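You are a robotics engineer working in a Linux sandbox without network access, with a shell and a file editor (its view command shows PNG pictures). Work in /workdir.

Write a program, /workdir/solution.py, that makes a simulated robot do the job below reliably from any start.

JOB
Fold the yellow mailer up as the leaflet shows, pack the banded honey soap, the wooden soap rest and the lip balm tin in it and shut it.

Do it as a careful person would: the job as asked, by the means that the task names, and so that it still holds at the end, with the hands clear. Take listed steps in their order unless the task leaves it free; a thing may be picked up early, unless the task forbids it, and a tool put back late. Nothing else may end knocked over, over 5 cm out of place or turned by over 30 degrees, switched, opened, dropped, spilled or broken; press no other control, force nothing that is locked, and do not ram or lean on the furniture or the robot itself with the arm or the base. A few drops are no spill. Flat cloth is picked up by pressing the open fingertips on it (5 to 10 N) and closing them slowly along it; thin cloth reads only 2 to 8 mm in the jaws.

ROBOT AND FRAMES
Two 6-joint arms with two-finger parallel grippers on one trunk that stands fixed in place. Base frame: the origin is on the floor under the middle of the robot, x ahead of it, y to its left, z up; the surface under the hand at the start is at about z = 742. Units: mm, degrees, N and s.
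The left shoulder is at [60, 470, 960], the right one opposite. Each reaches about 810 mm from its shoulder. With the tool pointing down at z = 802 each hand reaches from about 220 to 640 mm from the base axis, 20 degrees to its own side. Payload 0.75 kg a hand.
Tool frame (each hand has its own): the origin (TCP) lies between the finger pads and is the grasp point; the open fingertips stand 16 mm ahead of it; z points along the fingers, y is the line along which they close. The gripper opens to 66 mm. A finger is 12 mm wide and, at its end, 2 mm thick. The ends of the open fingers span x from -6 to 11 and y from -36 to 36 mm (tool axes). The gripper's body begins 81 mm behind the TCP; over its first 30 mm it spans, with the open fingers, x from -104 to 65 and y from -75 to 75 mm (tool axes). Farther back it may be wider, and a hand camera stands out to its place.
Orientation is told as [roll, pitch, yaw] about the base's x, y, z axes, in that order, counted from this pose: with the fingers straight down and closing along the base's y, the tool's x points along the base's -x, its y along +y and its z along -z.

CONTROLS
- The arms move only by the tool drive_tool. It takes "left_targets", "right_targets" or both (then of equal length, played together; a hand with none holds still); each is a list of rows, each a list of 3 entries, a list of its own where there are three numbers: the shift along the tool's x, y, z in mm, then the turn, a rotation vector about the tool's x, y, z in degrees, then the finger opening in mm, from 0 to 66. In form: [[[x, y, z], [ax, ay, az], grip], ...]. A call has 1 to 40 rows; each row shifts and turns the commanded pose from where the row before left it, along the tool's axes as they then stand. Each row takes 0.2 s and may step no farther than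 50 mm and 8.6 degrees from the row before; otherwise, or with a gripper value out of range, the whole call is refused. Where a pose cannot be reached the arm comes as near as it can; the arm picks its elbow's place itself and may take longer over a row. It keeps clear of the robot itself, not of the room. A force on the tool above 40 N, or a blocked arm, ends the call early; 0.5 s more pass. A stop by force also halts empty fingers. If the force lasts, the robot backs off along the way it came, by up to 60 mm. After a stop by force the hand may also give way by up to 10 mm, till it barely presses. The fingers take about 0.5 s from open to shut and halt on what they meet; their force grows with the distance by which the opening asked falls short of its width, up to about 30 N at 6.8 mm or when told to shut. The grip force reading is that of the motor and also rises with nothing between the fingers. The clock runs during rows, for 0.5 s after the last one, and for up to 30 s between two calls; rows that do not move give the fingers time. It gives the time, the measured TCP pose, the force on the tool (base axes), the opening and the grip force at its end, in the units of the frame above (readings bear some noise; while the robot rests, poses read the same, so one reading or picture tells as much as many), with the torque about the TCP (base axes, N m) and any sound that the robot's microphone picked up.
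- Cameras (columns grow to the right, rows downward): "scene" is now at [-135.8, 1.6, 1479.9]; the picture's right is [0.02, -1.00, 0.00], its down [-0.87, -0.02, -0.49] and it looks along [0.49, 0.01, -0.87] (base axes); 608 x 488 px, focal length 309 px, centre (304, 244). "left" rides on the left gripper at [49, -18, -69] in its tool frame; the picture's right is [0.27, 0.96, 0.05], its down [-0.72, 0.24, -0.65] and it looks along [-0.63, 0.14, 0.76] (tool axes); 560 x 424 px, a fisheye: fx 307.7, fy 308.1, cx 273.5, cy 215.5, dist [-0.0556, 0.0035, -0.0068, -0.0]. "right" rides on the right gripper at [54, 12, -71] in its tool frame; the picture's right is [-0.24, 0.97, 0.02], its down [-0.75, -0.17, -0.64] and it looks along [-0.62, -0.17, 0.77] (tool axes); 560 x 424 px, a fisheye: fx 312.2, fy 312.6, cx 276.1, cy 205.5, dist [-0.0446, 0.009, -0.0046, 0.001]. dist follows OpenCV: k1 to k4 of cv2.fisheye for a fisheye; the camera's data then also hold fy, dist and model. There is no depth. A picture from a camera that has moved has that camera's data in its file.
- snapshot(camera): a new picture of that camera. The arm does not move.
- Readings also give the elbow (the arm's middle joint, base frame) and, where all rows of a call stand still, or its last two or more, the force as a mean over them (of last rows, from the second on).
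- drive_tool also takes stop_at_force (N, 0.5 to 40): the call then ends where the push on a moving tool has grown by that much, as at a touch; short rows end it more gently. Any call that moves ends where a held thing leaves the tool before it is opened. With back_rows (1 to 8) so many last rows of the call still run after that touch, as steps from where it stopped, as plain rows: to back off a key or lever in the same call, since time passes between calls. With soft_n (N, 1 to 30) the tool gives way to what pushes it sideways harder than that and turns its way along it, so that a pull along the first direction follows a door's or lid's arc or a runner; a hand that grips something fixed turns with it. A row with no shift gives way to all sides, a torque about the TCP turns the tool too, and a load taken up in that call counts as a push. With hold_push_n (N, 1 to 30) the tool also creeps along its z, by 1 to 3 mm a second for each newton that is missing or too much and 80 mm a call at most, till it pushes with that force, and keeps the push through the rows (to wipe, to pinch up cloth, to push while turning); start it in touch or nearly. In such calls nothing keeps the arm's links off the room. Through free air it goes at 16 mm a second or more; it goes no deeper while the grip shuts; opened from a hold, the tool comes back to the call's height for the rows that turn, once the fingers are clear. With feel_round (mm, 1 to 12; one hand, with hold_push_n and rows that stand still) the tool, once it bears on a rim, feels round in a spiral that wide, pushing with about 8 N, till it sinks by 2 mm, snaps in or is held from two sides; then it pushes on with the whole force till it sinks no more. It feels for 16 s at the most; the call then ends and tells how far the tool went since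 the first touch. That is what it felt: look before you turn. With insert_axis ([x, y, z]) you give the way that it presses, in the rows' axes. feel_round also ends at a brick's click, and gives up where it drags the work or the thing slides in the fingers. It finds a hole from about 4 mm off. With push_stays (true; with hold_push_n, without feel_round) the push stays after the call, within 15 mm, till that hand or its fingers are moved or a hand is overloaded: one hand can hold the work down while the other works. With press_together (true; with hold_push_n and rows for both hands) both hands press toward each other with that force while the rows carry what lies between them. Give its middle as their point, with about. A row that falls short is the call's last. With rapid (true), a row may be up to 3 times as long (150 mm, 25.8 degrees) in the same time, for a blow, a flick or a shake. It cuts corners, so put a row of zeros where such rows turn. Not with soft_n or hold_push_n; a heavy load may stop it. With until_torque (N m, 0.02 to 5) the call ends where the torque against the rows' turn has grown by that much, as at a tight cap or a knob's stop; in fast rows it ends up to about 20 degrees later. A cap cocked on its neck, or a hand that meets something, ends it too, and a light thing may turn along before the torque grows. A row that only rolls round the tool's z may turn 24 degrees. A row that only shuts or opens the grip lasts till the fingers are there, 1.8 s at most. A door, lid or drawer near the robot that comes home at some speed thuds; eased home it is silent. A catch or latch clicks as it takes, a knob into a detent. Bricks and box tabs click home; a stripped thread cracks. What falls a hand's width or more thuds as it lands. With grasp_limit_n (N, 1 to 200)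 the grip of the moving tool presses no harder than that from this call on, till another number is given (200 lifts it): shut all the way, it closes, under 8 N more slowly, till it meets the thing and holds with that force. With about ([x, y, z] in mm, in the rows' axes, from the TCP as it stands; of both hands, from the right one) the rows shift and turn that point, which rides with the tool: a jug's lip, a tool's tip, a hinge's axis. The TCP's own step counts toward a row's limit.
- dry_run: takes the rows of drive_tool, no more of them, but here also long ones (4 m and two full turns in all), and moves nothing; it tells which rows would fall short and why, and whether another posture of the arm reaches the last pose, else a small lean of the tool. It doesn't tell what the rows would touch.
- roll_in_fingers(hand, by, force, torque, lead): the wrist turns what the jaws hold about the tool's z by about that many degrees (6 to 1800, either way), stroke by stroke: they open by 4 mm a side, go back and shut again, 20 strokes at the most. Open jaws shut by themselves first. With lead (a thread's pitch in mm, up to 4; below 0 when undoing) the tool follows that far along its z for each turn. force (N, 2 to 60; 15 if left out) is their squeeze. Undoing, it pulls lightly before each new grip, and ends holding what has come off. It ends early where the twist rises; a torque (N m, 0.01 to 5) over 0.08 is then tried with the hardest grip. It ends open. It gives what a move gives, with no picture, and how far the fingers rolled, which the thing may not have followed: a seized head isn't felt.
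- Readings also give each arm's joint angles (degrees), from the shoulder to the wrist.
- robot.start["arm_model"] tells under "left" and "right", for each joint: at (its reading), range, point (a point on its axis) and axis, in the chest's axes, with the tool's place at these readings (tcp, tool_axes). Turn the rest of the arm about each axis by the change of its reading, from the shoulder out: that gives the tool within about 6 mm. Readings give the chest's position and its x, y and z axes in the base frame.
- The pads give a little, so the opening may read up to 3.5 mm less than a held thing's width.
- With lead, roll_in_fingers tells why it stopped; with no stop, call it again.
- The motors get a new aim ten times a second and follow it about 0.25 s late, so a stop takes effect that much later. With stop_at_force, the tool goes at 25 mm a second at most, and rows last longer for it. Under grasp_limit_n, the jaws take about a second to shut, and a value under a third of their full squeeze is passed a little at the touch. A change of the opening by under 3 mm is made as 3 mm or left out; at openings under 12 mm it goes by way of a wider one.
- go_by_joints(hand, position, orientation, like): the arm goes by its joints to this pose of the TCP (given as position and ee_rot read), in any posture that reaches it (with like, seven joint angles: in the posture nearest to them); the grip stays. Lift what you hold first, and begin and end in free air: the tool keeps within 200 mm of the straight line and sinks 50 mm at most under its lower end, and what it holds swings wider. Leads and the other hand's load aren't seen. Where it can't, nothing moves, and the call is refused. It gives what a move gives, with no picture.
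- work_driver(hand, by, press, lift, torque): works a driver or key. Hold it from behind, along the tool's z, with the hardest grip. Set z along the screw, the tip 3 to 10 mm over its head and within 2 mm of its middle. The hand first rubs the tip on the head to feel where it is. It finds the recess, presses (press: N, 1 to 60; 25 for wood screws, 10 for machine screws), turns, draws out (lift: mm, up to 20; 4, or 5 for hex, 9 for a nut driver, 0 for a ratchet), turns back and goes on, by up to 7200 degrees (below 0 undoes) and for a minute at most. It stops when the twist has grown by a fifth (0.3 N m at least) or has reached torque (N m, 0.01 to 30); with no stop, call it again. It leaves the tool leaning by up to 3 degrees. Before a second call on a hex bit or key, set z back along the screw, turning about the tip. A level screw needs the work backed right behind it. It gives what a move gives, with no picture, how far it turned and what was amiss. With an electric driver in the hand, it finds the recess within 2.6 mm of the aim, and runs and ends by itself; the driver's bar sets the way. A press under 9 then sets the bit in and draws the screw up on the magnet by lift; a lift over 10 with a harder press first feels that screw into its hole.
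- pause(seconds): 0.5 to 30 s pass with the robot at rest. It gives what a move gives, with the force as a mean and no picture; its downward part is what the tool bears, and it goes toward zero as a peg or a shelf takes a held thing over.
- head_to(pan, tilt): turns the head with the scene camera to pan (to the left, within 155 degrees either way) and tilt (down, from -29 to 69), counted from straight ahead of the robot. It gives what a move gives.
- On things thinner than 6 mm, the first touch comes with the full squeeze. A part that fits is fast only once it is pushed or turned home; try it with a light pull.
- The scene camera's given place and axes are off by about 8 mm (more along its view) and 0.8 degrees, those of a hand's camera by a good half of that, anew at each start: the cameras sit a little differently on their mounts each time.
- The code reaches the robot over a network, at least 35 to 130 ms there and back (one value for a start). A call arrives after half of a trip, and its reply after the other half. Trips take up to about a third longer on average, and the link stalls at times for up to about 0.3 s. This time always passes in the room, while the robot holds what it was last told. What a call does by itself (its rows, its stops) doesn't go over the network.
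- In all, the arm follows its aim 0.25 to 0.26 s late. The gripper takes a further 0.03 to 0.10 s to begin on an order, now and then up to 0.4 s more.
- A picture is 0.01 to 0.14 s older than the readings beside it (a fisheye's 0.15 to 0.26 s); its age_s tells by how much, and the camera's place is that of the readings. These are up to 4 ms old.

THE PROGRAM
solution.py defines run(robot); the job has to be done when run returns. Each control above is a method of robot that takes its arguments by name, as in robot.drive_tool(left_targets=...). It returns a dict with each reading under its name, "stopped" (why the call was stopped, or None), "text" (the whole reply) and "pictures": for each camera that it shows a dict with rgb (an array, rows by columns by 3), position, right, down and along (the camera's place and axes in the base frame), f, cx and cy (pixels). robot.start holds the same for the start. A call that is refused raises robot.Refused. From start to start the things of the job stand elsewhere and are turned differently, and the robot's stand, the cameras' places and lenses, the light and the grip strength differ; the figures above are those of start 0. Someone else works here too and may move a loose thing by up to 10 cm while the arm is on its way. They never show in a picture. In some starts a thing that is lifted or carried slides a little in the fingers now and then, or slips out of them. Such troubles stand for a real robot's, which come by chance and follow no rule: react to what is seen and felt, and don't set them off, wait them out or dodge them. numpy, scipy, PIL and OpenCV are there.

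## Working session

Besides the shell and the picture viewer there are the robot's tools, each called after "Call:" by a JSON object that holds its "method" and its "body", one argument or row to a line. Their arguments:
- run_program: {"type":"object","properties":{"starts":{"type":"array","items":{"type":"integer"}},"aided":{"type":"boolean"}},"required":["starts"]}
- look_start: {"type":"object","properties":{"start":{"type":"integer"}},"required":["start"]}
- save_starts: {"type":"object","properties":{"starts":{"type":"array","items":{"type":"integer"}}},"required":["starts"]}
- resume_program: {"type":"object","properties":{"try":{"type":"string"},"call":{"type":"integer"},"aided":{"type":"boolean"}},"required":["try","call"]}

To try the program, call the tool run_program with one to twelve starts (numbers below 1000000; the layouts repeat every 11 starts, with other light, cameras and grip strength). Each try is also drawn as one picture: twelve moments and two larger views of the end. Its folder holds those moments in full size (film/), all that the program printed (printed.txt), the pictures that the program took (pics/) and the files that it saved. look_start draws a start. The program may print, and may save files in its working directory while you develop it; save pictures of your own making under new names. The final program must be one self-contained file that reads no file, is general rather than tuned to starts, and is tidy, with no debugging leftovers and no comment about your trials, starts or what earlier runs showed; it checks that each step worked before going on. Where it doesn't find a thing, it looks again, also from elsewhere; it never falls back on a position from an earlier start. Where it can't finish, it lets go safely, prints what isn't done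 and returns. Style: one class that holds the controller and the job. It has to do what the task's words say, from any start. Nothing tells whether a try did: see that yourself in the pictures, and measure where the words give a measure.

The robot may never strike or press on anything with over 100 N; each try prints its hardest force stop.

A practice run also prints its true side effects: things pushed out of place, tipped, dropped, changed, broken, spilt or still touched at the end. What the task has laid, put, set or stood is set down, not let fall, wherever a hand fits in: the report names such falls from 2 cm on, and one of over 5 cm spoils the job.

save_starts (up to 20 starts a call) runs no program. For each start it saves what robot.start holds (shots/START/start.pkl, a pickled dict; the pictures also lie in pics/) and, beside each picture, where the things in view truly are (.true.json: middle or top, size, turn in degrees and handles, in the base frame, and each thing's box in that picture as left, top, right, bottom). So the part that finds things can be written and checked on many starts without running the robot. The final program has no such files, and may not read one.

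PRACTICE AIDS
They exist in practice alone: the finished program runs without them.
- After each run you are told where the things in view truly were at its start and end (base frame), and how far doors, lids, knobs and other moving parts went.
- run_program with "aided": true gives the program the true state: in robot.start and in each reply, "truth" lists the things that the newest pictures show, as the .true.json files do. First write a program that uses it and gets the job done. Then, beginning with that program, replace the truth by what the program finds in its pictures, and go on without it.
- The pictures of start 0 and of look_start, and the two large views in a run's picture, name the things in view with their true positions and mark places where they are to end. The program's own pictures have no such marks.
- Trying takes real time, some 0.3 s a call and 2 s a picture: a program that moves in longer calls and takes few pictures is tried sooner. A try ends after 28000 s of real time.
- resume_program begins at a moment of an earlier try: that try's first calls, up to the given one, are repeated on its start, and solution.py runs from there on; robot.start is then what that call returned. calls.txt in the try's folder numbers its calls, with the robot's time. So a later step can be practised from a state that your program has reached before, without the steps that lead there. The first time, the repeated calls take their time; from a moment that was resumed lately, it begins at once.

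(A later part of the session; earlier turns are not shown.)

```bash
cd /workdir && cat src/a_head.py src/b_kin.py src/c_move.py src/cc_box.py
```

```text
"""Folds a roll-end mailer from its flat blank, packs three things in it and shuts it."""
import re

import cv2
import numpy as np
from scipy.ndimage import map_coordinates
from scipy.optimize import least_squares

HANDS = ("left", "right")
SIDE = {"left": 1.0, "right": -1.0}
OTHER = {"left": "right", "right": "left"}
TOOL_DOWN = np.diag([-1.0, 1.0, -1.0])
UP = np.array([0.0, 0.0, 1.0])

# The arm, in mm: shoulder, upper arm, forearm, wrist to TCP, and the fingertips in the tool frame.
SHOULDER = np.array([60.0, 470.0, 960.0])
UPPER_ARM = np.array([59.55, 0.0, 300.0])
FOREARM = 300.0
HAND = 199.7
TIP = np.array([2.5, 0.0, 16.0])
JOINT_LOW = np.array([-175.0, -104.0, 2.0, -175.0, -105.0, -175.0])
JOINT_HIGH = np.array([175.0, 71.0, 178.0, 175.0, 126.0, 175.0])

JOINT_SLACK = np.array([0.08, 0.78, 0.42, 0.3, 0.3, 0.25])  # degrees that friction holds each joint back
JOINT_SPRING = np.array([1.1, 4.0, 3.7, 1.3, 1.8, 0.2])  # N m per degree

CARD = 3.0
CREASES = ("front wall", "back wall", "lid", "tuck flap") + tuple(
    f"{side} {part}" for side in HANDS
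    for part in ("front ear", "back ear", "outer wall", "wall top", "inner wall", "lid wing"))


def cos(degrees):
    return np.cos(np.radians(degrees))


def sin(degrees):
    return np.sin(np.radians(degrees))


def turn(axis, degrees):
    """Rotation matrix about the x (0), y (1) or z (2) axis."""
    c, s = cos(degrees), sin(degrees)
    i, j = (axis + 1) % 3, (axis + 2) % 3
    m = np.eye(3)
    m[i, i], m[i, j], m[j, i], m[j, j] = c, -s, s, c
    return m


def from_rotvec(degrees):
    return cv2.Rodrigues(np.radians(np.asarray(degrees, float)))[0]


def to_rotvec(matrix):
    axis = np.array([matrix[2, 1] - matrix[1, 2], matrix[0, 2] - matrix[2, 0], matrix[1, 0] - matrix[0, 1]]) / 2
    sine, cosine = np.linalg.norm(axis), (np.trace(matrix) - 1) / 2
    if cosine < -0.99:
        return np.degrees(cv2.Rodrigues(np.ascontiguousarray(matrix))[0].ravel())
    return np.degrees(axis * (np.arctan2(sine, cosine) / sine if sine > 1e-12 else 1.0))


def unit(v):
    v = np.asarray(v, float)
    return v / (np.linalg.norm(v, axis=-1, keepdims=True) + 1e-12)


class Unfinished(Exception):
    """A step of the job could not be done."""


class Hindered(Unfinished):
    """A move was cut short; the step may be tried again."""


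class MailerJob:
    """The controller of the two arms and the job that they do."""

    def __init__(self, robot):
        self.robot = robot
        self.reading = robot.start
        self.zero = {h: np.zeros(6) for h in HANDS}
        self.mount = {c: np.zeros(6) for c in HANDS + ("scene",)}
        self.command = {h: self.read_joints(h) for h in HANDS}
        self.aim = {h: self.read_joints(h) for h in HANDS}
        self.sag = {h: np.array([0.0, -0.6, 0.2, 0.0, 0.0, 0.0]) for h in HANDS}
        self.drag = {h: np.zeros(6) for h in HANDS}
        self.push = {h: np.zeros(3) for h in HANDS}
        self.grip = {h: 66.0 for h in HANDS}
        self.origin = np.array([350.0, 0.0, 742.0])
        self.yaw = 0.0
        self.size = np.array([200.0, 108.0, 57.0])
        self.folds = dict.fromkeys(CREASES, 0.0)
        self.touches = []

    # ------------------------------------------------------------------ kinematics

    @staticmethod
    def forward(hand, q):
        """TCP position and tool axes at these joint angles."""
        upper = turn(2, q[0]) @ turn(1, q[1])
        fore = upper @ turn(1, q[2])
        axes = fore @ turn(2, q[3]) @ turn(1, q[4]) @ turn(2, q[5])
        return SHOULDER * [1, SIDE[hand], 1] + upper @ UPPER_ARM + fore[:, 2] * FOREARM + axes[:, 2] * HAND, axes

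    @staticmethod
    def inverse(hand, position, axes, near):
        """Joint angles of a TCP pose, elbow up and the wrist nearest to the posture given."""
        w = position - axes[:, 2] * HAND - SHOULDER * [1, SIDE[hand], 1]
        upper, span = np.linalg.norm(UPPER_ARM), np.linalg.norm(w)
        crank = np.arctan2(UPPER_ARM[0], UPPER_ARM[2])
        bend = np.arccos(np.clip((span ** 2 - upper ** 2 - FOREARM ** 2) / (2 * upper * FOREARM), -1, 1))
        lean = np.arctan2(np.hypot(w[0], w[1]), w[2]) - np.arctan2(FOREARM * np.sin(bend), upper + FOREARM * np.cos(bend))
        arm = np.degrees([np.arctan2(w[1], w[0]), lean - crank, bend + crank])
        m = (turn(2, arm[0]) @ turn(1, arm[1] + arm[2])).T @ axes
        wrist = np.degrees([np.arctan2(m[1, 2], m[0, 2]), np.arccos(np.clip(m[2, 2], -1, 1)), np.arctan2(m[2, 1], -m[2, 0])])
        flipped = (wrist * [1, -1, 1] + [360, 180, 360]) % 360 - 180
        return np.r_[arm, min((wrist, flipped), key=lambda c: np.abs(c - near[3:]).sum())]

    def read_pose(self, hand):
        roll, pitch, yaw = self.reading[hand + "_ee_rot"]
        return np.array(self.reading[hand + "_position"]), turn(2, yaw) @ turn(1, pitch) @ turn(0, roll) @ TOOL_DOWN

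    def read_joints(self, hand):
        """The motors' joint angles, with the same sense of turning for both arms."""
        told = np.delete(self.reading[hand + "_joint angles"], 2) * np.where([1, 0, 0, 1, 0, 1], -SIDE[hand], 1)
        return self.inverse(hand, *self.read_pose(hand), told)

    def tip(self, hand):
        """Where the middle of the fingertips truly is, and the true tool axes."""
        position, axes = self.forward(hand, self.read_joints(hand) + self.zero[hand])
        return position + axes @ TIP, axes

    def lowest(self, hand, q):
        """True height of the lowest corner of the shut fingertips at these motor angles."""
        position, axes = self.forward(hand, q + self.zero[hand])
        return (position + axes @ TIP)[2] - np.abs(axes[2, :2]) @ [5.0, 1.5]

    def jacobian(self, hand, q):
        """Motion of the fingertips in mm per radian of each joint."""
        def tips(angles):
            position, axes = self.forward(hand, angles)
            return position + axes @ TIP
        return np.degrees([(tips(q + step) - tips(q)) / 0.01 for step in 0.01 * np.eye(6)]).T

    def joints_for(self, hand, tip, axes, near=None):
        """Motor angles that truly bring the fingertips to this pose."""
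        near = np.array([0, 0, 0, 0, 60.0, 0]) if near is None else near
        return self.inverse(hand, tip - axes @ TIP, axes, near) - self.zero[hand]

    def aimed(self, hand):
        position, axes = self.forward(hand, self.aim[hand] + self.zero[hand])
        return position + axes @ TIP, axes

    def stretch(self, hand, tip, axes):
        """Distance from the shoulder to the wrist at this pose."""
        return np.linalg.norm(tip - axes @ TIP - axes[:, 2] * HAND - SHOULDER * [1, SIDE[hand], 1])

    # ------------------------------------------------------------------ motion

    def send(self, plans):
        """Plays motor angles and openings, row by row."""
        plans = {hand: self.short_rows(hand, plan) for hand, plan in plans.items()}
        first, count = 0, max(len(plan) for plan in plans.values())
        while first < count:
            targets = {}
            for hand, plan in plans.items():
                position, axes = self.forward(hand, self.command[hand])
                rows = []
                for k in range(first, min(first + 40, count)):
                    self.command[hand], self.grip[hand] = plan[min(k, len(plan) - 1)]
                    to, to_axes = self.forward(hand, self.command[hand])
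                    rows.append([(axes.T @ (to - position)).tolist(), to_rotvec(axes.T @ to_axes).tolist(), float(self.grip[hand])])
                    position, axes = to, to_axes
                targets[hand + "_targets"] = rows
            self.reading = self.robot.drive_tool(**targets)
            first += 40
            if self.reading["stopped"] or "out of reach" in self.reading["text"]:
                self.command.update({hand: self.read_joints(hand) for hand in plans})
                harmless = re.search(r"row (\d+).*held thing left", self.reading["text"])
                if not harmless:
                    for hand in plans:
                        self.aim[hand], self.push[hand] = self.command[hand], np.zeros(3)
                    raise Hindered("a hand was stopped on its way")
                first += int(harmless.group(1)) - 41
                return self.send({hand: plan[min(first, len(plan) - 1):] for hand, plan in plans.items()})

    def short_rows(self, hand, plan):
        """The plan, with rows put in where one would step too far."""
        rows, last = [], self.command[hand]
        for q, grip in plan:
            (position, axes), (to, to_axes) = self.forward(hand, last), self.forward(hand, q)
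            parts = int(max(np.linalg.norm(to - position) / 44, np.linalg.norm(to_rotvec(axes.T @ to_axes)) / 7)) + 1
            rows += [(last + (q - last) * (k + 1) / parts, grip) for k in range(parts)]
            last = q
        return rows

    def within_reach(self, hand, tip, axes):
        """These tool axes, with the wrist leant toward the arm as far as the arm's length calls for."""
        away = unit(tip - SHOULDER * [1, SIDE[hand], 1] - 250 * UP)
        while axes[:, 2] @ away < 0.99 and (self.stretch(hand, tip, axes) > 588 or self.joints_for(hand, tip, axes)[1] > 66):
            axes = from_rotvec(0.4 * unit(np.cross(axes[:, 2], away))) @ axes
        return axes

    def motor_aim(self, hand):
        """What to ask of the motors so that the soft joints come to the aim and push as wanted."""
        q = self.aim[hand] + self.sag[hand] + JOINT_SLACK * self.drag[hand]
        if self.push[hand].any():
            q = q + self.jacobian(hand, self.aim[hand]).T @ self.push[hand] / 1000 / JOINT_SPRING
        return np.clip(q, JOINT_LOW, JOINT_HIGH)

    def plan(self, hand, stations, step):
        """Rows through the stations: dicts with any of tip, axes, grip, push, step and wait."""
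        rows, grip = [], self.grip[hand]
        for station in stations:
            start, (tip, axes), push = self.aim[hand], self.aimed(hand), self.push[hand]
            to = station.get("tip", tip)
            to_axes = self.within_reach(hand, to, station.get("axes", axes))
            to_push = np.asarray(station.get("push", np.zeros(3) if "tip" in station else push), float)
            grip = station.get("grip", grip)
            swing = to_rotvec(axes.T @ to_axes)
            end = self.joints_for(hand, to, to_axes, start * [1, 1, 1, 0, 0, 0.5] + [0, 0, 0, 0, 60, 0])
            wide = np.linalg.norm(swing) > 40 or np.abs(end - start)[3:].max() > 60
            turning = np.abs(end - start)[3:].sum() * 0.7 + np.abs(end - start)[:3].max() * 0.5 if wide else 0
            turning = max(turning, np.linalg.norm(swing))
            count = int(max(1, np.ceil(np.linalg.norm(to - tip) / station.get("step", step)), np.ceil(turning / 6)))
            for share in np.arange(1, count + 1) / count:
                if wide:
                    near = start + share * (end - start)
                    now = self.forward(hand, near + self.zero[hand])[1]
                else:
                    near, now = self.aim[hand], axes @ from_rotvec(share * swing)
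                point = tip + share * (to - tip)
                q = self.joints_for(hand, point, self.within_reach(hand, point, now), near)
                self.drag[hand] = np.clip(self.drag[hand] + (q - self.aim[hand]) / 0.12, -1, 1)
                self.aim[hand], self.push[hand] = q, push + share * (to_push - push)
                rows.append((self.motor_aim(hand), grip))
            rows += [rows[-1]] * station.get("wait", 0)
        return rows

    def move_both(self, stations, step=30.0, free=False):
        """Takes each hand through its stations. After a move in free air the joints' sag is learnt."""
        self.send({hand: self.plan(hand, path, step) for hand, path in stations.items()})
        if free:
            for hand in stations:
                self.sag[hand] = self.sag[hand] + 0.6 * np.clip(self.aim[hand] - self.read_joints(hand), -0.8, 0.8)

    def move(self, hand, *stations, step=30.0, free=False):
        self.move_both({hand: stations}, step, free)

    def dwell(self, seconds):
        self.reading = self.robot.pause(seconds=seconds)

    def miss(self, hand):
        return self.tip(hand)[0] - self.aimed(hand)[0]

    def settle(self, hand, within=1.5):
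        """Corrects the hand in free air until it is where it was sent."""
        for _ in range(3):
            if np.linalg.norm(self.miss(hand)) < within:
                break
            error = self.aim[hand] - self.read_joints(hand)
            self.drag[hand] = np.where(np.abs(error) > 0.07, np.sign(error), self.drag[hand] * 0.5)
            self.send({hand: [(self.motor_aim(hand), self.grip[hand])]})
            self.sag[hand] = self.sag[hand] + 0.6 * np.clip(self.aim[hand] - self.read_joints(hand), -0.8, 0.8)

    @staticmethod
    def attitude(hand, ahead, inward, spin, back=0.0):
        """Tool axes: turned by spin about the vertical, the tips swung ahead and inward, then all tilted back.

        The angles are those of the left hand; the right hand gets their mirror image."""
        side = SIDE[hand]
        return turn(1, back) @ from_rotvec([-inward * side, -ahead, 0]) @ turn(2, spin * side) @ TOOL_DOWN

    def in_room(self, point):
        """From the mailer's frame (to its back, to its left, up; from the table under its middle) to the base frame."""
        return self.origin + np.asarray(point, float) @ turn(2, self.yaw).T

    def in_mailer(self, point):
        return (point - self.origin) @ turn(2, self.yaw)

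    def at(self, hand, point, attitude, jaw=0.0, push=(0, 0, 0), **more):
        """A station in the mailer's frame, mirrored for the right hand.

        jaw picks the point between the fingertips that is meant, in mm along their line of closing."""
        mirror = np.array([1, SIDE[hand], 1])
        axes = turn(2, self.yaw) @ self.attitude(hand, *attitude)
        point = self.in_room(mirror * point)
        axes = self.within_reach(hand, point - axes[:, 1] * jaw * SIDE[hand], axes)
        tip = point - axes[:, 1] * jaw * SIDE[hand]
        return dict(tip=tip, axes=axes, push=turn(2, self.yaw) @ (mirror * push), **more)

    def parked(self, hand):
        return dict(tip=np.array([290.0, 370.0 * SIDE[hand], 1030.0]), axes=self.attitude(hand, 0, 0, -45))

    def aside(self, *hands):
        """Lifts hands over the work and takes them to their own sides."""
        self.move_both({h: [dict(tip=self.aimed(h)[0] + 30 * UP),
                            dict(tip=np.array([320.0, 300 * SIDE[h] + 0.8 * self.origin[1], self.origin[2] + 150]), axes=self.attitude(h, 0, 0, -60))]
                        for h in hands}, step=40, free=True)

    # ------------------------------------------------------------------ the mailer's shape

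    @staticmethod
    def cut(size):
        """The measures of the blank that follow from the mailer's length, width and height."""
        length, width, height = size
        return dict(a=width / 2, b=length / 2, h=height, ear=0.44 * width + 2, lid=width - 4, lid_b=length / 2 - 12.4,
                    wing=0.86 * height, tuck=0.9 * height, tuck_b=length / 2 - 16, top=7.0, inner=height - 2.7)

    def pattern(self):
        """Each panel of the flat blank: its parent, a point of its crease, the way out from there, its corners."""
        c = self.cut(self.size)
        a, b, h, ear, lid, lid_b, wing, tuck_b = (c[k] for k in ("a", "b", "h", "ear", "lid", "lid_b", "wing", "tuck_b"))
        wall, top = a + h, b + h + c["top"]
        end = wall + lid + c["tuck"]

        def whole(half, mirror):
            return np.vstack([half, np.array(half[::-1]) * mirror])
        panels = {
            "base": (None, (0, 0), (1, 0), whole([(-a, b), (a, b)], (1, -1))),
            "front wall": ("base", (-a, 0), (-1, 0), whole([(-wall, b - 3), (-a, b - 3)], (1, -1))),
            "back wall": ("base", (a, 0), (1, 0), whole([(a, b - 3), (wall, b - 3)], (1, -1))),
            "lid": ("back wall", (wall, 0), (1, 0), whole([(wall, lid_b), (wall + lid, lid_b)], (1, -1))),
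            "tuck flap": ("lid", (wall + lid, 0), (1, 0), whole(
                [(wall + lid, tuck_b), (end - 20, tuck_b), (end - 6, tuck_b - 6), (end, tuck_b - 20)], (1, -1)))}
        back_ear = np.array([(a + 2.5, 0), (a + 2.5, ear - 4), (a + 6, ear), (a + 0.68 * h, ear),
                             (wall - 3.5, ear / 2), (wall - 1.7, 0)]) + (0, b - 3)
        sided = {
            "front ear": ("front wall", b - 3, back_ear * (-1, 1)),
            "back ear": ("back wall", b - 3, back_ear),
            "outer wall": ("base", b, whole([(a + 1.4, b), (a + 1.4, b + h)], (-1, 1))),
            "wall top": ("{} outer wall", b + h, whole([(a - 2.5, b + h), (a - 2.5, top)], (-1, 1))),
            "inner wall": ("{} wall top", top, whole([(a - 2.5, top), (a - 5.3, top + c["inner"])], (-1, 1))),
            "lid wing": ("lid", lid_b, np.array([(2, 0), (7, 0.36 * wing), (0.17 * lid, 0.6 * wing), (0.45 * lid, wing),
                                                 (0.79 * lid, wing), (lid - 6.4, 0)]) + (wall, lid_b))}
        for side, sign in SIDE.items():
            for part, (parent, crease, corners) in sided.items():
                panels[f"{side} {part}"] = parent.format(side), (0, sign * crease), (0, sign), corners * (1, sign)
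        return panels

    def panels(self, folds=None):
        """The corners of each panel's middle plane and its inward normal, in the mailer's frame, as it is folded."""
        folds = {**self.folds, **(folds or {})}
        frames, shape = {None: (np.eye(3), UP * CARD / 2)}, {}
        for name, (parent, point, out, corners) in self.pattern().items():
            axes, shift = frames[parent]
            swing = turn(1, -out[0] * folds.get(name, 0)) if out[0] else turn(0, out[1] * folds[name])
            point = np.array([*point, 0.0])
            frames[name] = axes, shift = axes @ swing, shift + axes @ (point - swing @ point)
            shape[name] = corners @ axes[:, :2].T + shift, axes[:, 2]
        return shape
```

```bash
cd /workdir && cat src/d_see.py src/f_fold.py
```

```text
    # ------------------------------------------------------------------ cameras

    def look(self, camera):
        """A new picture, with the arms' angles and with how yellow each pixel is."""
        return self.prepare(camera, self.robot.snapshot(camera=camera)["pictures"][camera])

    def prepare(self, camera, picture):
        view = dict(picture, camera=camera, joints={h: self.read_joints(h) for h in HANDS},
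                    opening={h: self.reading[h + "_grip_width"] for h in HANDS})
        left, _, right = np.linalg.svd(np.stack([view["right"], view["down"], view["along"]], 1))
        place, axes = np.array(view["position"], float), left @ right
        if camera != "scene":
            position, tool = self.read_pose(camera)
            place, axes = tool.T @ (place - position), tool.T @ axes
        rgb = view["rgb"].astype(np.float32)
        soft = cv2.GaussianBlur(rgb, (0, 0), 1.0)
        view["seat"] = place, axes
        view["yellow"] = rgb[..., 0] - rgb[..., 2]
        view["card"] = ((soft[..., 0] - soft[..., 2]) > 0.22 * (soft[..., 0] + soft[..., 2] + 20)) & (
            soft[..., 1] - soft[..., 2] > 0.45 * (soft[..., 0] - soft[..., 2]))
        level = np.median(soft[view["card"]][:, 1]) if view["card"].any() else 140.0
        view["mat"] = (soft[..., 1] > soft[..., 0] + 3) & (soft[..., 1] > 0.38 * level) & ~view["card"]
        return view

    def camera_pose(self, view):
        camera = view["camera"]
        place = view["seat"][0] + self.mount[camera][:3]
        axes = from_rotvec(self.mount[camera][3:]) @ view["seat"][1]
        if camera == "scene":
            return place, axes
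        position, tool = self.forward(camera, view["joints"][camera] + self.zero[camera])
        return position + tool @ place, tool @ axes

    def project(self, view, points, pose=None):
        place, axes = pose or self.camera_pose(view)
        p = (points - place) @ axes
        if "dist" in view:
            radius = np.hypot(p[..., 0], p[..., 1]) + 1e-9
            angle = np.minimum(np.arctan2(radius, p[..., 2]), 1.4)
            scale = angle * np.polyval(np.r_[view["dist"][::-1], 1], angle ** 2) / radius
        else:
            scale = 1 / np.maximum(p[..., 2], 1)
        return np.stack([view["cx"] + view["f"] * scale * p[..., 0],
                         view["cy"] + view.get("fy", view["f"]) * scale * p[..., 1]], -1)

    def rays(self, view, pixels):
        pixels = np.asarray(pixels, float)
        x, y = (pixels[..., 0] - view["cx"]) / view["f"], (pixels[..., 1] - view["cy"]) / view.get("fy", view["f"])
        depth = np.ones_like(x)
        if "dist" in view:
            angle = radius = np.hypot(x, y) + 1e-9
            for _ in range(10):
                angle = radius / np.polyval(np.r_[view["dist"][::-1], 1], angle ** 2)
            depth = radius / np.tan(angle)
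        return unit(np.stack([x, y, depth], -1)) @ self.camera_pose(view)[1].T

    def on_level(self, view, pixels, height):
        place, rays = self.camera_pose(view)[0], self.rays(view, pixels)
        return place + rays * ((height - place[2]) / np.minimum(rays[..., 2:], -1e-3))

    @staticmethod
    def sample(image, pixels, outside=0.0):
        return map_coordinates(np.asarray(image, np.float32), [pixels[..., 1], pixels[..., 0]], order=1, cval=outside)

    # ------------------------------------------------------------------ the flat blank

    def rim(self, size):
        """Points along the straight stretches of the flat blank's outline, and their outward normals."""
        c = self.cut(size)
        a, b, h = c["a"], c["b"], c["h"]
        wall, ear, wing = a + h, b - 3 + c["ear"], c["lid_b"] + c["wing"]
        lid, inner = wall + c["lid"], b + h + c["top"] + c["inner"]
        tuck = lid + c["tuck"]
        stretches = [
            (-wall, 14, -wall, b - 8, 12), (1.7 - wall, b - 3, 3.3 - wall, ear - 29, 3),
            (4.3 - wall, ear - 26, 17 - wall, ear - 2, 3), (20 - wall, ear, -a - 9, ear, 5),
            (2.6 - a, b + h + 4, 5.2 - a, inner - 3, 8), (-0.3 * a, inner, 0.3 * a, inner, 6),
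            (a - 5.2, inner - 3, a - 2.6, b + h + 4, 8), (a + 9, ear, wall - 20, ear, 5),
            (wall - 17, ear - 2, wall - 4.3, ear - 26, 3), (wall + 0.92 * a, wing, lid - 27, wing, 5),
            (lid - 23, wing - 2, lid - 6.4, b - 10, 7), (lid + 3, c["tuck_b"], tuck - 24, c["tuck_b"], 4),
            (tuck, c["tuck_b"] - 24, tuck, 0, 10)]
        points, normals = [], []
        for u0, v0, u1, v1, count in stretches:
            share = (np.arange(count)[:, None] + 0.5) / count
            points.append([u0, v0, CARD] + share * [u1 - u0, v1 - v0, 0])
            normals.append(np.tile(unit([v0 - v1, u1 - u0, 0]), (count, 1)))
        points, normals = np.vstack(points), np.vstack(normals)
        return np.vstack([points, points * [1, -1, 1]]), np.vstack([normals, normals * [1, -1, 1]])

    def match_rim(self, view, reach, pose=None):
        """Seeks the step from card to mat across each point of the outline, up to reach pixels away."""
        points, normals = self.rim(self.size)
        pixels = self.project(view, self.in_room(points), pose)
        along = unit(self.project(view, self.in_room(points + np.cross(normals, UP)), pose) - pixels)
        out = np.stack([-along[:, 1], along[:, 0]], 1)
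        out *= np.sign(((self.project(view, self.in_room(points + normals), pose) - pixels) * out).sum(1))[:, None]
        offsets = np.arange(-reach - 6, reach + 6.01, 0.5)
        line = pixels[:, None] + offsets[None, :, None] * out[:, None]
        yellow = self.sample(view["yellow"], line)
        drop = (yellow[:, 10:-14] - yellow[:, 14:-10]) * (
            (self.sample(view["mat"], line)[:, 24:] > 0.5) & (self.sample(view["card"], line)[:, 5:-19] > 0.5))
        best, index = drop.argmax(1), np.arange(len(points))
        found = (drop[index, best] > 15) & (best > 0) & (best < drop.shape[1] - 1)
        flank = yellow[index[:, None], best[:, None] + np.arange(6, 19)]
        shift = (((flank - flank[:, -1:]) / np.maximum(flank[:, :1] - flank[:, -1:], 1)).sum(1) - 6.5) / 2
        return found, pixels + out * (offsets[best + 12] + np.clip(shift, -2, 2))[:, None], out

    def rim_errors(self, view, match, points, pose=None):
        found, pixels, out = match
        return ((self.project(view, points[found], pose) - pixels[found]) * out[found]).sum(1)

    def find_blank(self, view):
        """Finds the flat blank in the scene picture. Gives the share of its outline that was seen."""
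        x, y = np.meshgrid(np.arange(-100, 1000, 4.0), np.arange(-700, 700, 4.0), indexing="ij")
        pixels = self.project(view, np.stack([x, y, np.full_like(x, self.origin[2])], -1))
        card = self.sample(view["card"], pixels) - self.sample(view["mat"], pixels)
        points, normals = self.rim(self.size)
        best = -np.inf
        for yaw in range(-180, 180, 4):
            pattern = np.zeros((161, 161), np.float32)
            for depth in (-30, -20, -10, 10, 20):
                cells = np.round((points + depth * normals) @ turn(2, yaw).T / 4).astype(int) + 80
                np.add.at(pattern, (cells[:, 0], cells[:, 1]), -np.sign(depth))
            _, score, _, (column, row) = cv2.minMaxLoc(cv2.matchTemplate(card, pattern, cv2.TM_CCORR))
            if score > best:
                best, self.yaw = score, float(yaw)
                self.origin = np.array([x[row + 80, 0], y[0, column + 80], self.origin[2]])
        usual = self.size.copy()
        for reach in (10, 6, 4, 2):
            match = self.match_rim(view, reach)

            def errors(p):
                self.origin, self.yaw, self.size = np.r_[p[:2], self.origin[2]], p[2], p[3:]
                return np.r_[self.rim_errors(view, match, self.in_room(self.rim(self.size)[0])), (p[3:] - usual) / 20]
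            errors(least_squares(errors, np.r_[self.origin[:2], self.yaw, self.size], loss="soft_l1", f_scale=reach / 6).x)
        return match[0].mean()

    def align_camera(self, view):
        """The pose of a hand's camera from the blank's outline alone, or None."""
        place, axes = self.camera_pose(view)
        points, normals = self.rim(self.size)
        inside = self.in_room(np.vstack([points - 4 * normals, points - 12 * normals]))
        outside = self.in_room(np.vstack([points + 4 * normals, points + 12 * normals]))
        card, mat = (np.pad(view[k], 100) for k in ("card", "mat"))
        shifts = np.stack(np.meshgrid(np.arange(-60, 61, 4), np.arange(-60, 61, 4)), -1).reshape(-1, 1, 2)
        guesses = []
        for roll in range(-8, 9, 2):
            pose = place, axes @ turn(2, roll)
            hits = True
            for image, where in ((card, inside), (mat, outside)):
                cells = np.clip(np.round(self.project(view, where, pose)).astype(int) + shifts + 100, 0,
                                np.array(card.shape[::-1]) - 1)
                hits = hits & image[cells[..., 1], cells[..., 0]]
            score = hits.sum(1)
            dx, dy = np.degrees(shifts[score.argmax(), 0] / view["f"])
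            guesses.append((score.max(), to_rotvec(turn(2, roll) @ from_rotvec([dy, -dx, 0]))))
        results, rim = [], self.in_room(points)

        def posed(p):
            return place + p[:3], axes @ from_rotvec(p[3:])
        for _, swing in sorted(guesses, key=lambda g: -g[0])[:3]:
            p = np.r_[np.zeros(3), swing]
            for reach in (20, 12, 6, 3):
                match = self.match_rim(view, reach, posed(p))
                p = least_squares(lambda p: np.r_[self.rim_errors(view, match, rim, posed(p)), p[:3] / 20, p[3:] / 8],
                                  p, loss="cauchy", f_scale=reach / 5, max_nfev=12).x
            results.append(((np.abs(self.rim_errors(view, match, rim, posed(p))) < 1).sum(), posed(p)))
        agreed, pose = max(results, key=lambda r: r[0])
        return pose if agreed >= 35 else None

    def adjust(self, views, matches):
        """Fits the blank, the joints' zeros and the cameras' seats to all pictures of the outline."""
        cameras = HANDS + ("scene",)
        spread = np.r_[[1.0, 0.6, 0.6, 3, 3, 3] * 2, [5, 5, 5, 0.4, 0.4, 0.4] * 2, [8, 8, 10, 0.8, 0.8, 0.8]]

        def errors(p):
            self.origin, self.yaw, self.size = p[:3], p[3], p[4:7]
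            self.zero = dict(zip(HANDS, p[7:19].reshape(2, 6)))
            self.mount = dict(zip(cameras, p[19:].reshape(3, 6)))
            rim = self.in_room(self.rim(self.size)[0])
            seen = np.concatenate([self.rim_errors(v, m, rim) for v, m in zip(views, matches)])
            felt = [self.lowest(hand, q) - self.origin[2] - CARD for hand, q in self.touches]
            return np.r_[np.sign(seen) * np.sqrt(2 * np.sqrt(1 + seen ** 2) - 2), 6 * np.array(felt), 1.5 * p[7:] / spread]
        start = np.concatenate([self.origin, [self.yaw], self.size] + [self.zero[h] for h in HANDS]
                               + [self.mount[c] for c in cameras])
        return np.median(np.abs(errors(least_squares(errors, start, x_scale="jac", max_nfev=30).x)))

    def overview(self):
        """Finds the flat blank with the head's camera, the hands out of the way."""
        self.move_both({h: [dict(tip=np.r_[self.aimed(h)[0][:2], 1030.0]), self.parked(h)] for h in HANDS}, step=40, free=True)
        for pan, tilt in ((3, 55), (25, 55), (-20, 55), (3, 40)):
            self.robot.head_to(pan=pan, tilt=tilt)
            self.reading = self.robot.pause(seconds=0.5)
            scene = self.look("scene")
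            if self.find_blank(scene) > 0.5:
                return scene
        raise Unfinished("the flat mailer was not found")

    def survey(self):
        """Measures the blank and, from pictures of it, how far each arm and camera is from its readings."""
        views = [self.overview()]
        matches = [self.match_rim(views[0], 2)]
        stands = [((-20, 110, 200), (-10, -10, -90)), ((30, 190, 90), (0, 35, -90)), ((90, 70, 110), (5, 5, -170)),
                  ((-60, 90, 110), (25, 0, -40)), ((-50, 80, 130), (-15, 25, 0)), ((0, 20, 140), (0, 15, 75))]
        for hand in HANDS:
            for offset, attitude in stands:
                tip, axes = self.origin + np.array(offset) * [1, SIDE[hand], 1], self.attitude(hand, *attitude)
                tip[0] = max(tip[0], 290)
                while self.stretch(hand, tip, axes) > 580:
                    tip[1] += 5 * SIDE[hand]
                self.move(hand, dict(tip=tip, axes=axes, wait=2), step=40, free=True)
                view = self.look(hand)
                pose = self.align_camera(view)
                if pose:
                    views.append(view)
                    matches.append(self.match_rim(view, 2, pose))
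            self.move(hand, self.parked(hand), step=40, free=True)
        self.adjust(views, matches)
        misfit = self.adjust(views, [self.match_rim(v, 4) for v in views])
        return views, misfit


    # ------------------------------------------------------------------ holding and shifting the mailer

    def feel_card(self, *hands):
        """Lowers shut fingers till they rest on the flat card, and notes where they touch."""
        for _ in range(12):
            free = [h for h in hands if self.miss(h)[2] < 4]
            if not free:
                self.touches += [(h, self.read_joints(h)) for h in hands]
                return
            self.move_both({h: [dict(tip=self.aimed(h)[0] - 5 * UP)] for h in free})
        raise Unfinished("the table was not felt")

    def place_blank(self, place, attitude=(0, 0, 0), out=0.5):
        """Drags the blank by its flat side walls till it lies at this place, square to the robot."""
        c = self.cut(self.size)
        u, v = 15.0, c["b"] + out * c["h"]
        self.move_both({h: [dict(tip=self.in_room((u, v * SIDE[h], z)), axes=self.attitude(h, *attitude), grip=0, step=step)
                            for z, step in ((100, 40), (12 if self.touches else 28, 15))] for h in HANDS}, free=True)
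        if self.touches:
            spots = {h: np.array([u, v * SIDE[h], CARD]) for h in HANDS}
        else:
            self.feel_card(*HANDS)
            spots = {h: self.in_mailer(self.tip(h)[0]) for h in HANDS}
        paths = {h: [dict(tip=self.in_room(spots[h]), push=-7 * UP, step=4, wait=2)] for h in HANDS}
        start, start_yaw = self.origin, self.yaw
        count = int(max(np.linalg.norm(place - start[:2]) + 2.3 * abs(start_yaw), 30) / 6)
        for share in np.arange(1, count + 1) / count:
            self.origin, self.yaw = start + share * np.r_[place - start[:2], 0], start_yaw * (1 - share)
            for hand, path in paths.items():
                tip = self.in_room(spots[hand])
                path.append(dict(tip=tip, axes=self.attitude(hand, *attitude), push=3.5 * unit(tip - path[-1]["tip"]) - 7 * UP))
        self.move_both(paths)
        self.let_go(*HANDS)

    def hold(self, hand, u, v, attitude, force, via=(0, 0, 100)):
        """Presses the card on the table with the fingertips."""
        self.move(hand, self.at(hand, np.add((u, v, 0), via), attitude, grip=0, step=40),
                  self.at(hand, (u + via[0], v, 16), attitude, step=15), self.at(hand, (u, v, 14), attitude, step=8), free=True)
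        self.move(hand, self.at(hand, (u, v, CARD + 1), attitude, step=4), dict(push=-force * UP, wait=1))

    def let_go(self, *hands, rise=80.0):
        """Takes the push away and lifts the hands."""
        self.move_both({h: [dict(tip=self.tip(h)[0], wait=1), dict(tip=self.tip(h)[0] + 8 * UP, step=4),
                            dict(tip=self.tip(h)[0] + rise * UP, step=20)] for h in hands})

    def lift_edge(self, hand, edge, out, force, radius, angle):
        """Lifts an edge of the flat blank with the pad of one finger pressed against it, so far that it stays off the table."""
        edge, out = np.array([*edge, 0.0]), np.array([*out, 0.0])

        def at(away, up, **more):
            return self.at(hand, edge + away * out + up * UP, *(((6, 0, -90), -33) if out[0] else ((0, 4, 0), 33)), **more)
        self.move(hand, at(8, 80, grip=66, step=40), at(8, 12, step=15), free=True)
        self.move(hand, at(8, -1, step=4), *[at(-2, -1, push=-share * force * out, step=3) for share in (0.4, 0.7, 1)])
        self.move(hand, at(-2, 3, push=-force * out, step=2),
                  *[at(radius * (cos(t) - 1) - 2, radius * sin(t), push=200 / radius * cos(t) * UP - force * cos(t) * out)
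                    for t in np.linspace(0, angle, 5)[1:]], step=6)
        self.move(hand, at(12, radius * sin(angle) + 5, step=8))

    # ------------------------------------------------------------------ front and back wall

    def on_wall(self, sense, angle, radius, v):
        """A point on the outer face of the front (sense -1) or back wall (1), folded by this angle."""
        return np.array([sense * (self.size[1] / 2 + radius * cos(angle) + CARD / 2 * sin(angle)), v,
                         radius * sin(angle) + CARD / 2 * (1 - cos(angle))])

    def raise_back(self):
        """Folds the back wall's crease right over: the base is turned over onto the lid, then the whole is set upright."""
        c = self.cut(self.size)
        a, b, h = c["a"], c["b"], c["h"]
        radius = 2 * a + h
        self.hold("right", a + 0.65 * h, b - 25, (-15, 30, 0), 15)
        self.locate()
        self.lift_edge("left", (-a - h, -25), (-1, 0), 5, radius, 25)

        def against(t, force, off=0.0):
            ahead, inward, v, down, grip = (np.interp(t, (30, 90), ends) for ends in ((12, 2), (4, 38), (-25, 50), (14, 28), (66, 20)))
            return self.at("left", (a - radius * cos(t) + 3 - off, v, radius * sin(t) - down), (ahead, inward, -90), -grip / 2,
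                           grip=grip, push=(force, 0, 0))

        def pinched(tilt, wall, shift, force, v=50, inward=38, **more):
            point = (a + shift - 2 * a * cos(tilt) - (h - 30) * cos(wall), v, 2 * a * sin(tilt) + (h - 30) * sin(wall) + 2)
            return self.at("left", point, (0, inward, -90, wall - 90), push=-force * UP, **more)
        self.move("left", against(7, 0, 16), against(4.5, 0, 16), step=12)
        self.move("left", *[against(t, 4) for t in (4.5, 4.5, 10, 20, 30)], *[against(t, 2) for t in range(40, 91, 10)], step=8)
        self.move("left", pinched(92, 92, 0, 0, grip=8, wait=1), dict(grip=0, wait=2), dict(push=-4 * UP))
        self.move("right", dict(push=0 * UP, wait=1), self.at("right", (a + h, b, 30), (-5, 35, 0), step=10),
                  self.at("right", (a + h, b + 130, 150), (-5, 20, -20)))
        self.move("left", pinched(100, 95, 5, 3), pinched(114, 100, 8, 2), pinched(130, 108, -5, 2), pinched(143, 120, -20, 4), step=8)
        self.dwell(9)
        self.move("left", pinched(115, 105, -15, 0), pinched(90, 85, -15, 0), pinched(72, 70, -15, 0), dict(grip=18, wait=1),
                  pinched(72, 70, -15, 0, 25, 0), dict(grip=0, wait=3), step=10)
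        self.move("left", pinched(80, 52, -30, 0, 25, 0), pinched(55, 52, 0, 0, 25, 0), step=8)
        self.move("left", pinched(35, 60, 0, 2, 25, 0), pinched(15, 80, 0, 3, 25, 0), step=8)
        self.move("left", pinched(0, 95, 0, 3, 25, 0), pinched(0, 115, 0, 4, 25, 0), step=8)
        self.move("left", pinched(0, 75, 0, 0, 25, 0), dict(grip=40, wait=1))
        self.let_go("left")

    def raise_front(self):
        c = self.cut(self.size)
        a, b, h = c["a"], c["b"], c["h"]
        self.hold("right", h - a + 8, b - 22, (-3, 38, 25), 12)
        self.locate()

        def against(t, force):
            grip, radius, ahead, inward = (np.interp(t, (30, 80), ends) for ends in ((66, 24), (h - 3, h - 10), (12, 20), (0, 15)))
            v = np.interp(t, (60, 120), (54 - b, 68 - b))
            return self.at("left", self.on_wall(-1, t, radius, v) - max(12 * cos(t), 0) * UP, (ahead, inward, -90), -grip / 2, grip=grip,
                           push=force * np.array([sin(max(t, 70)), 0, cos(max(t, 70))]))
        self.move("left", *[self.at("left", (-a - h - 3, 54 - b, z), (12, 0, -90), -33, grip=66) for z in (100, 25)], free=True)
        self.move("left", *[against(t, 3) for t in range(40, 111, 10)], step=5)
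        self.move("left", against(125, 4), against(140, 5), against(160, 13), step=5)
        self.dwell(9)
        self.move("left", *[against(t, 0) for t in (125, 100, 90)], self.at("left", self.on_wall(-1, 65, h, 68 - b), (20, 15, -90), -12), step=8)
        self.let_go(*HANDS)
```

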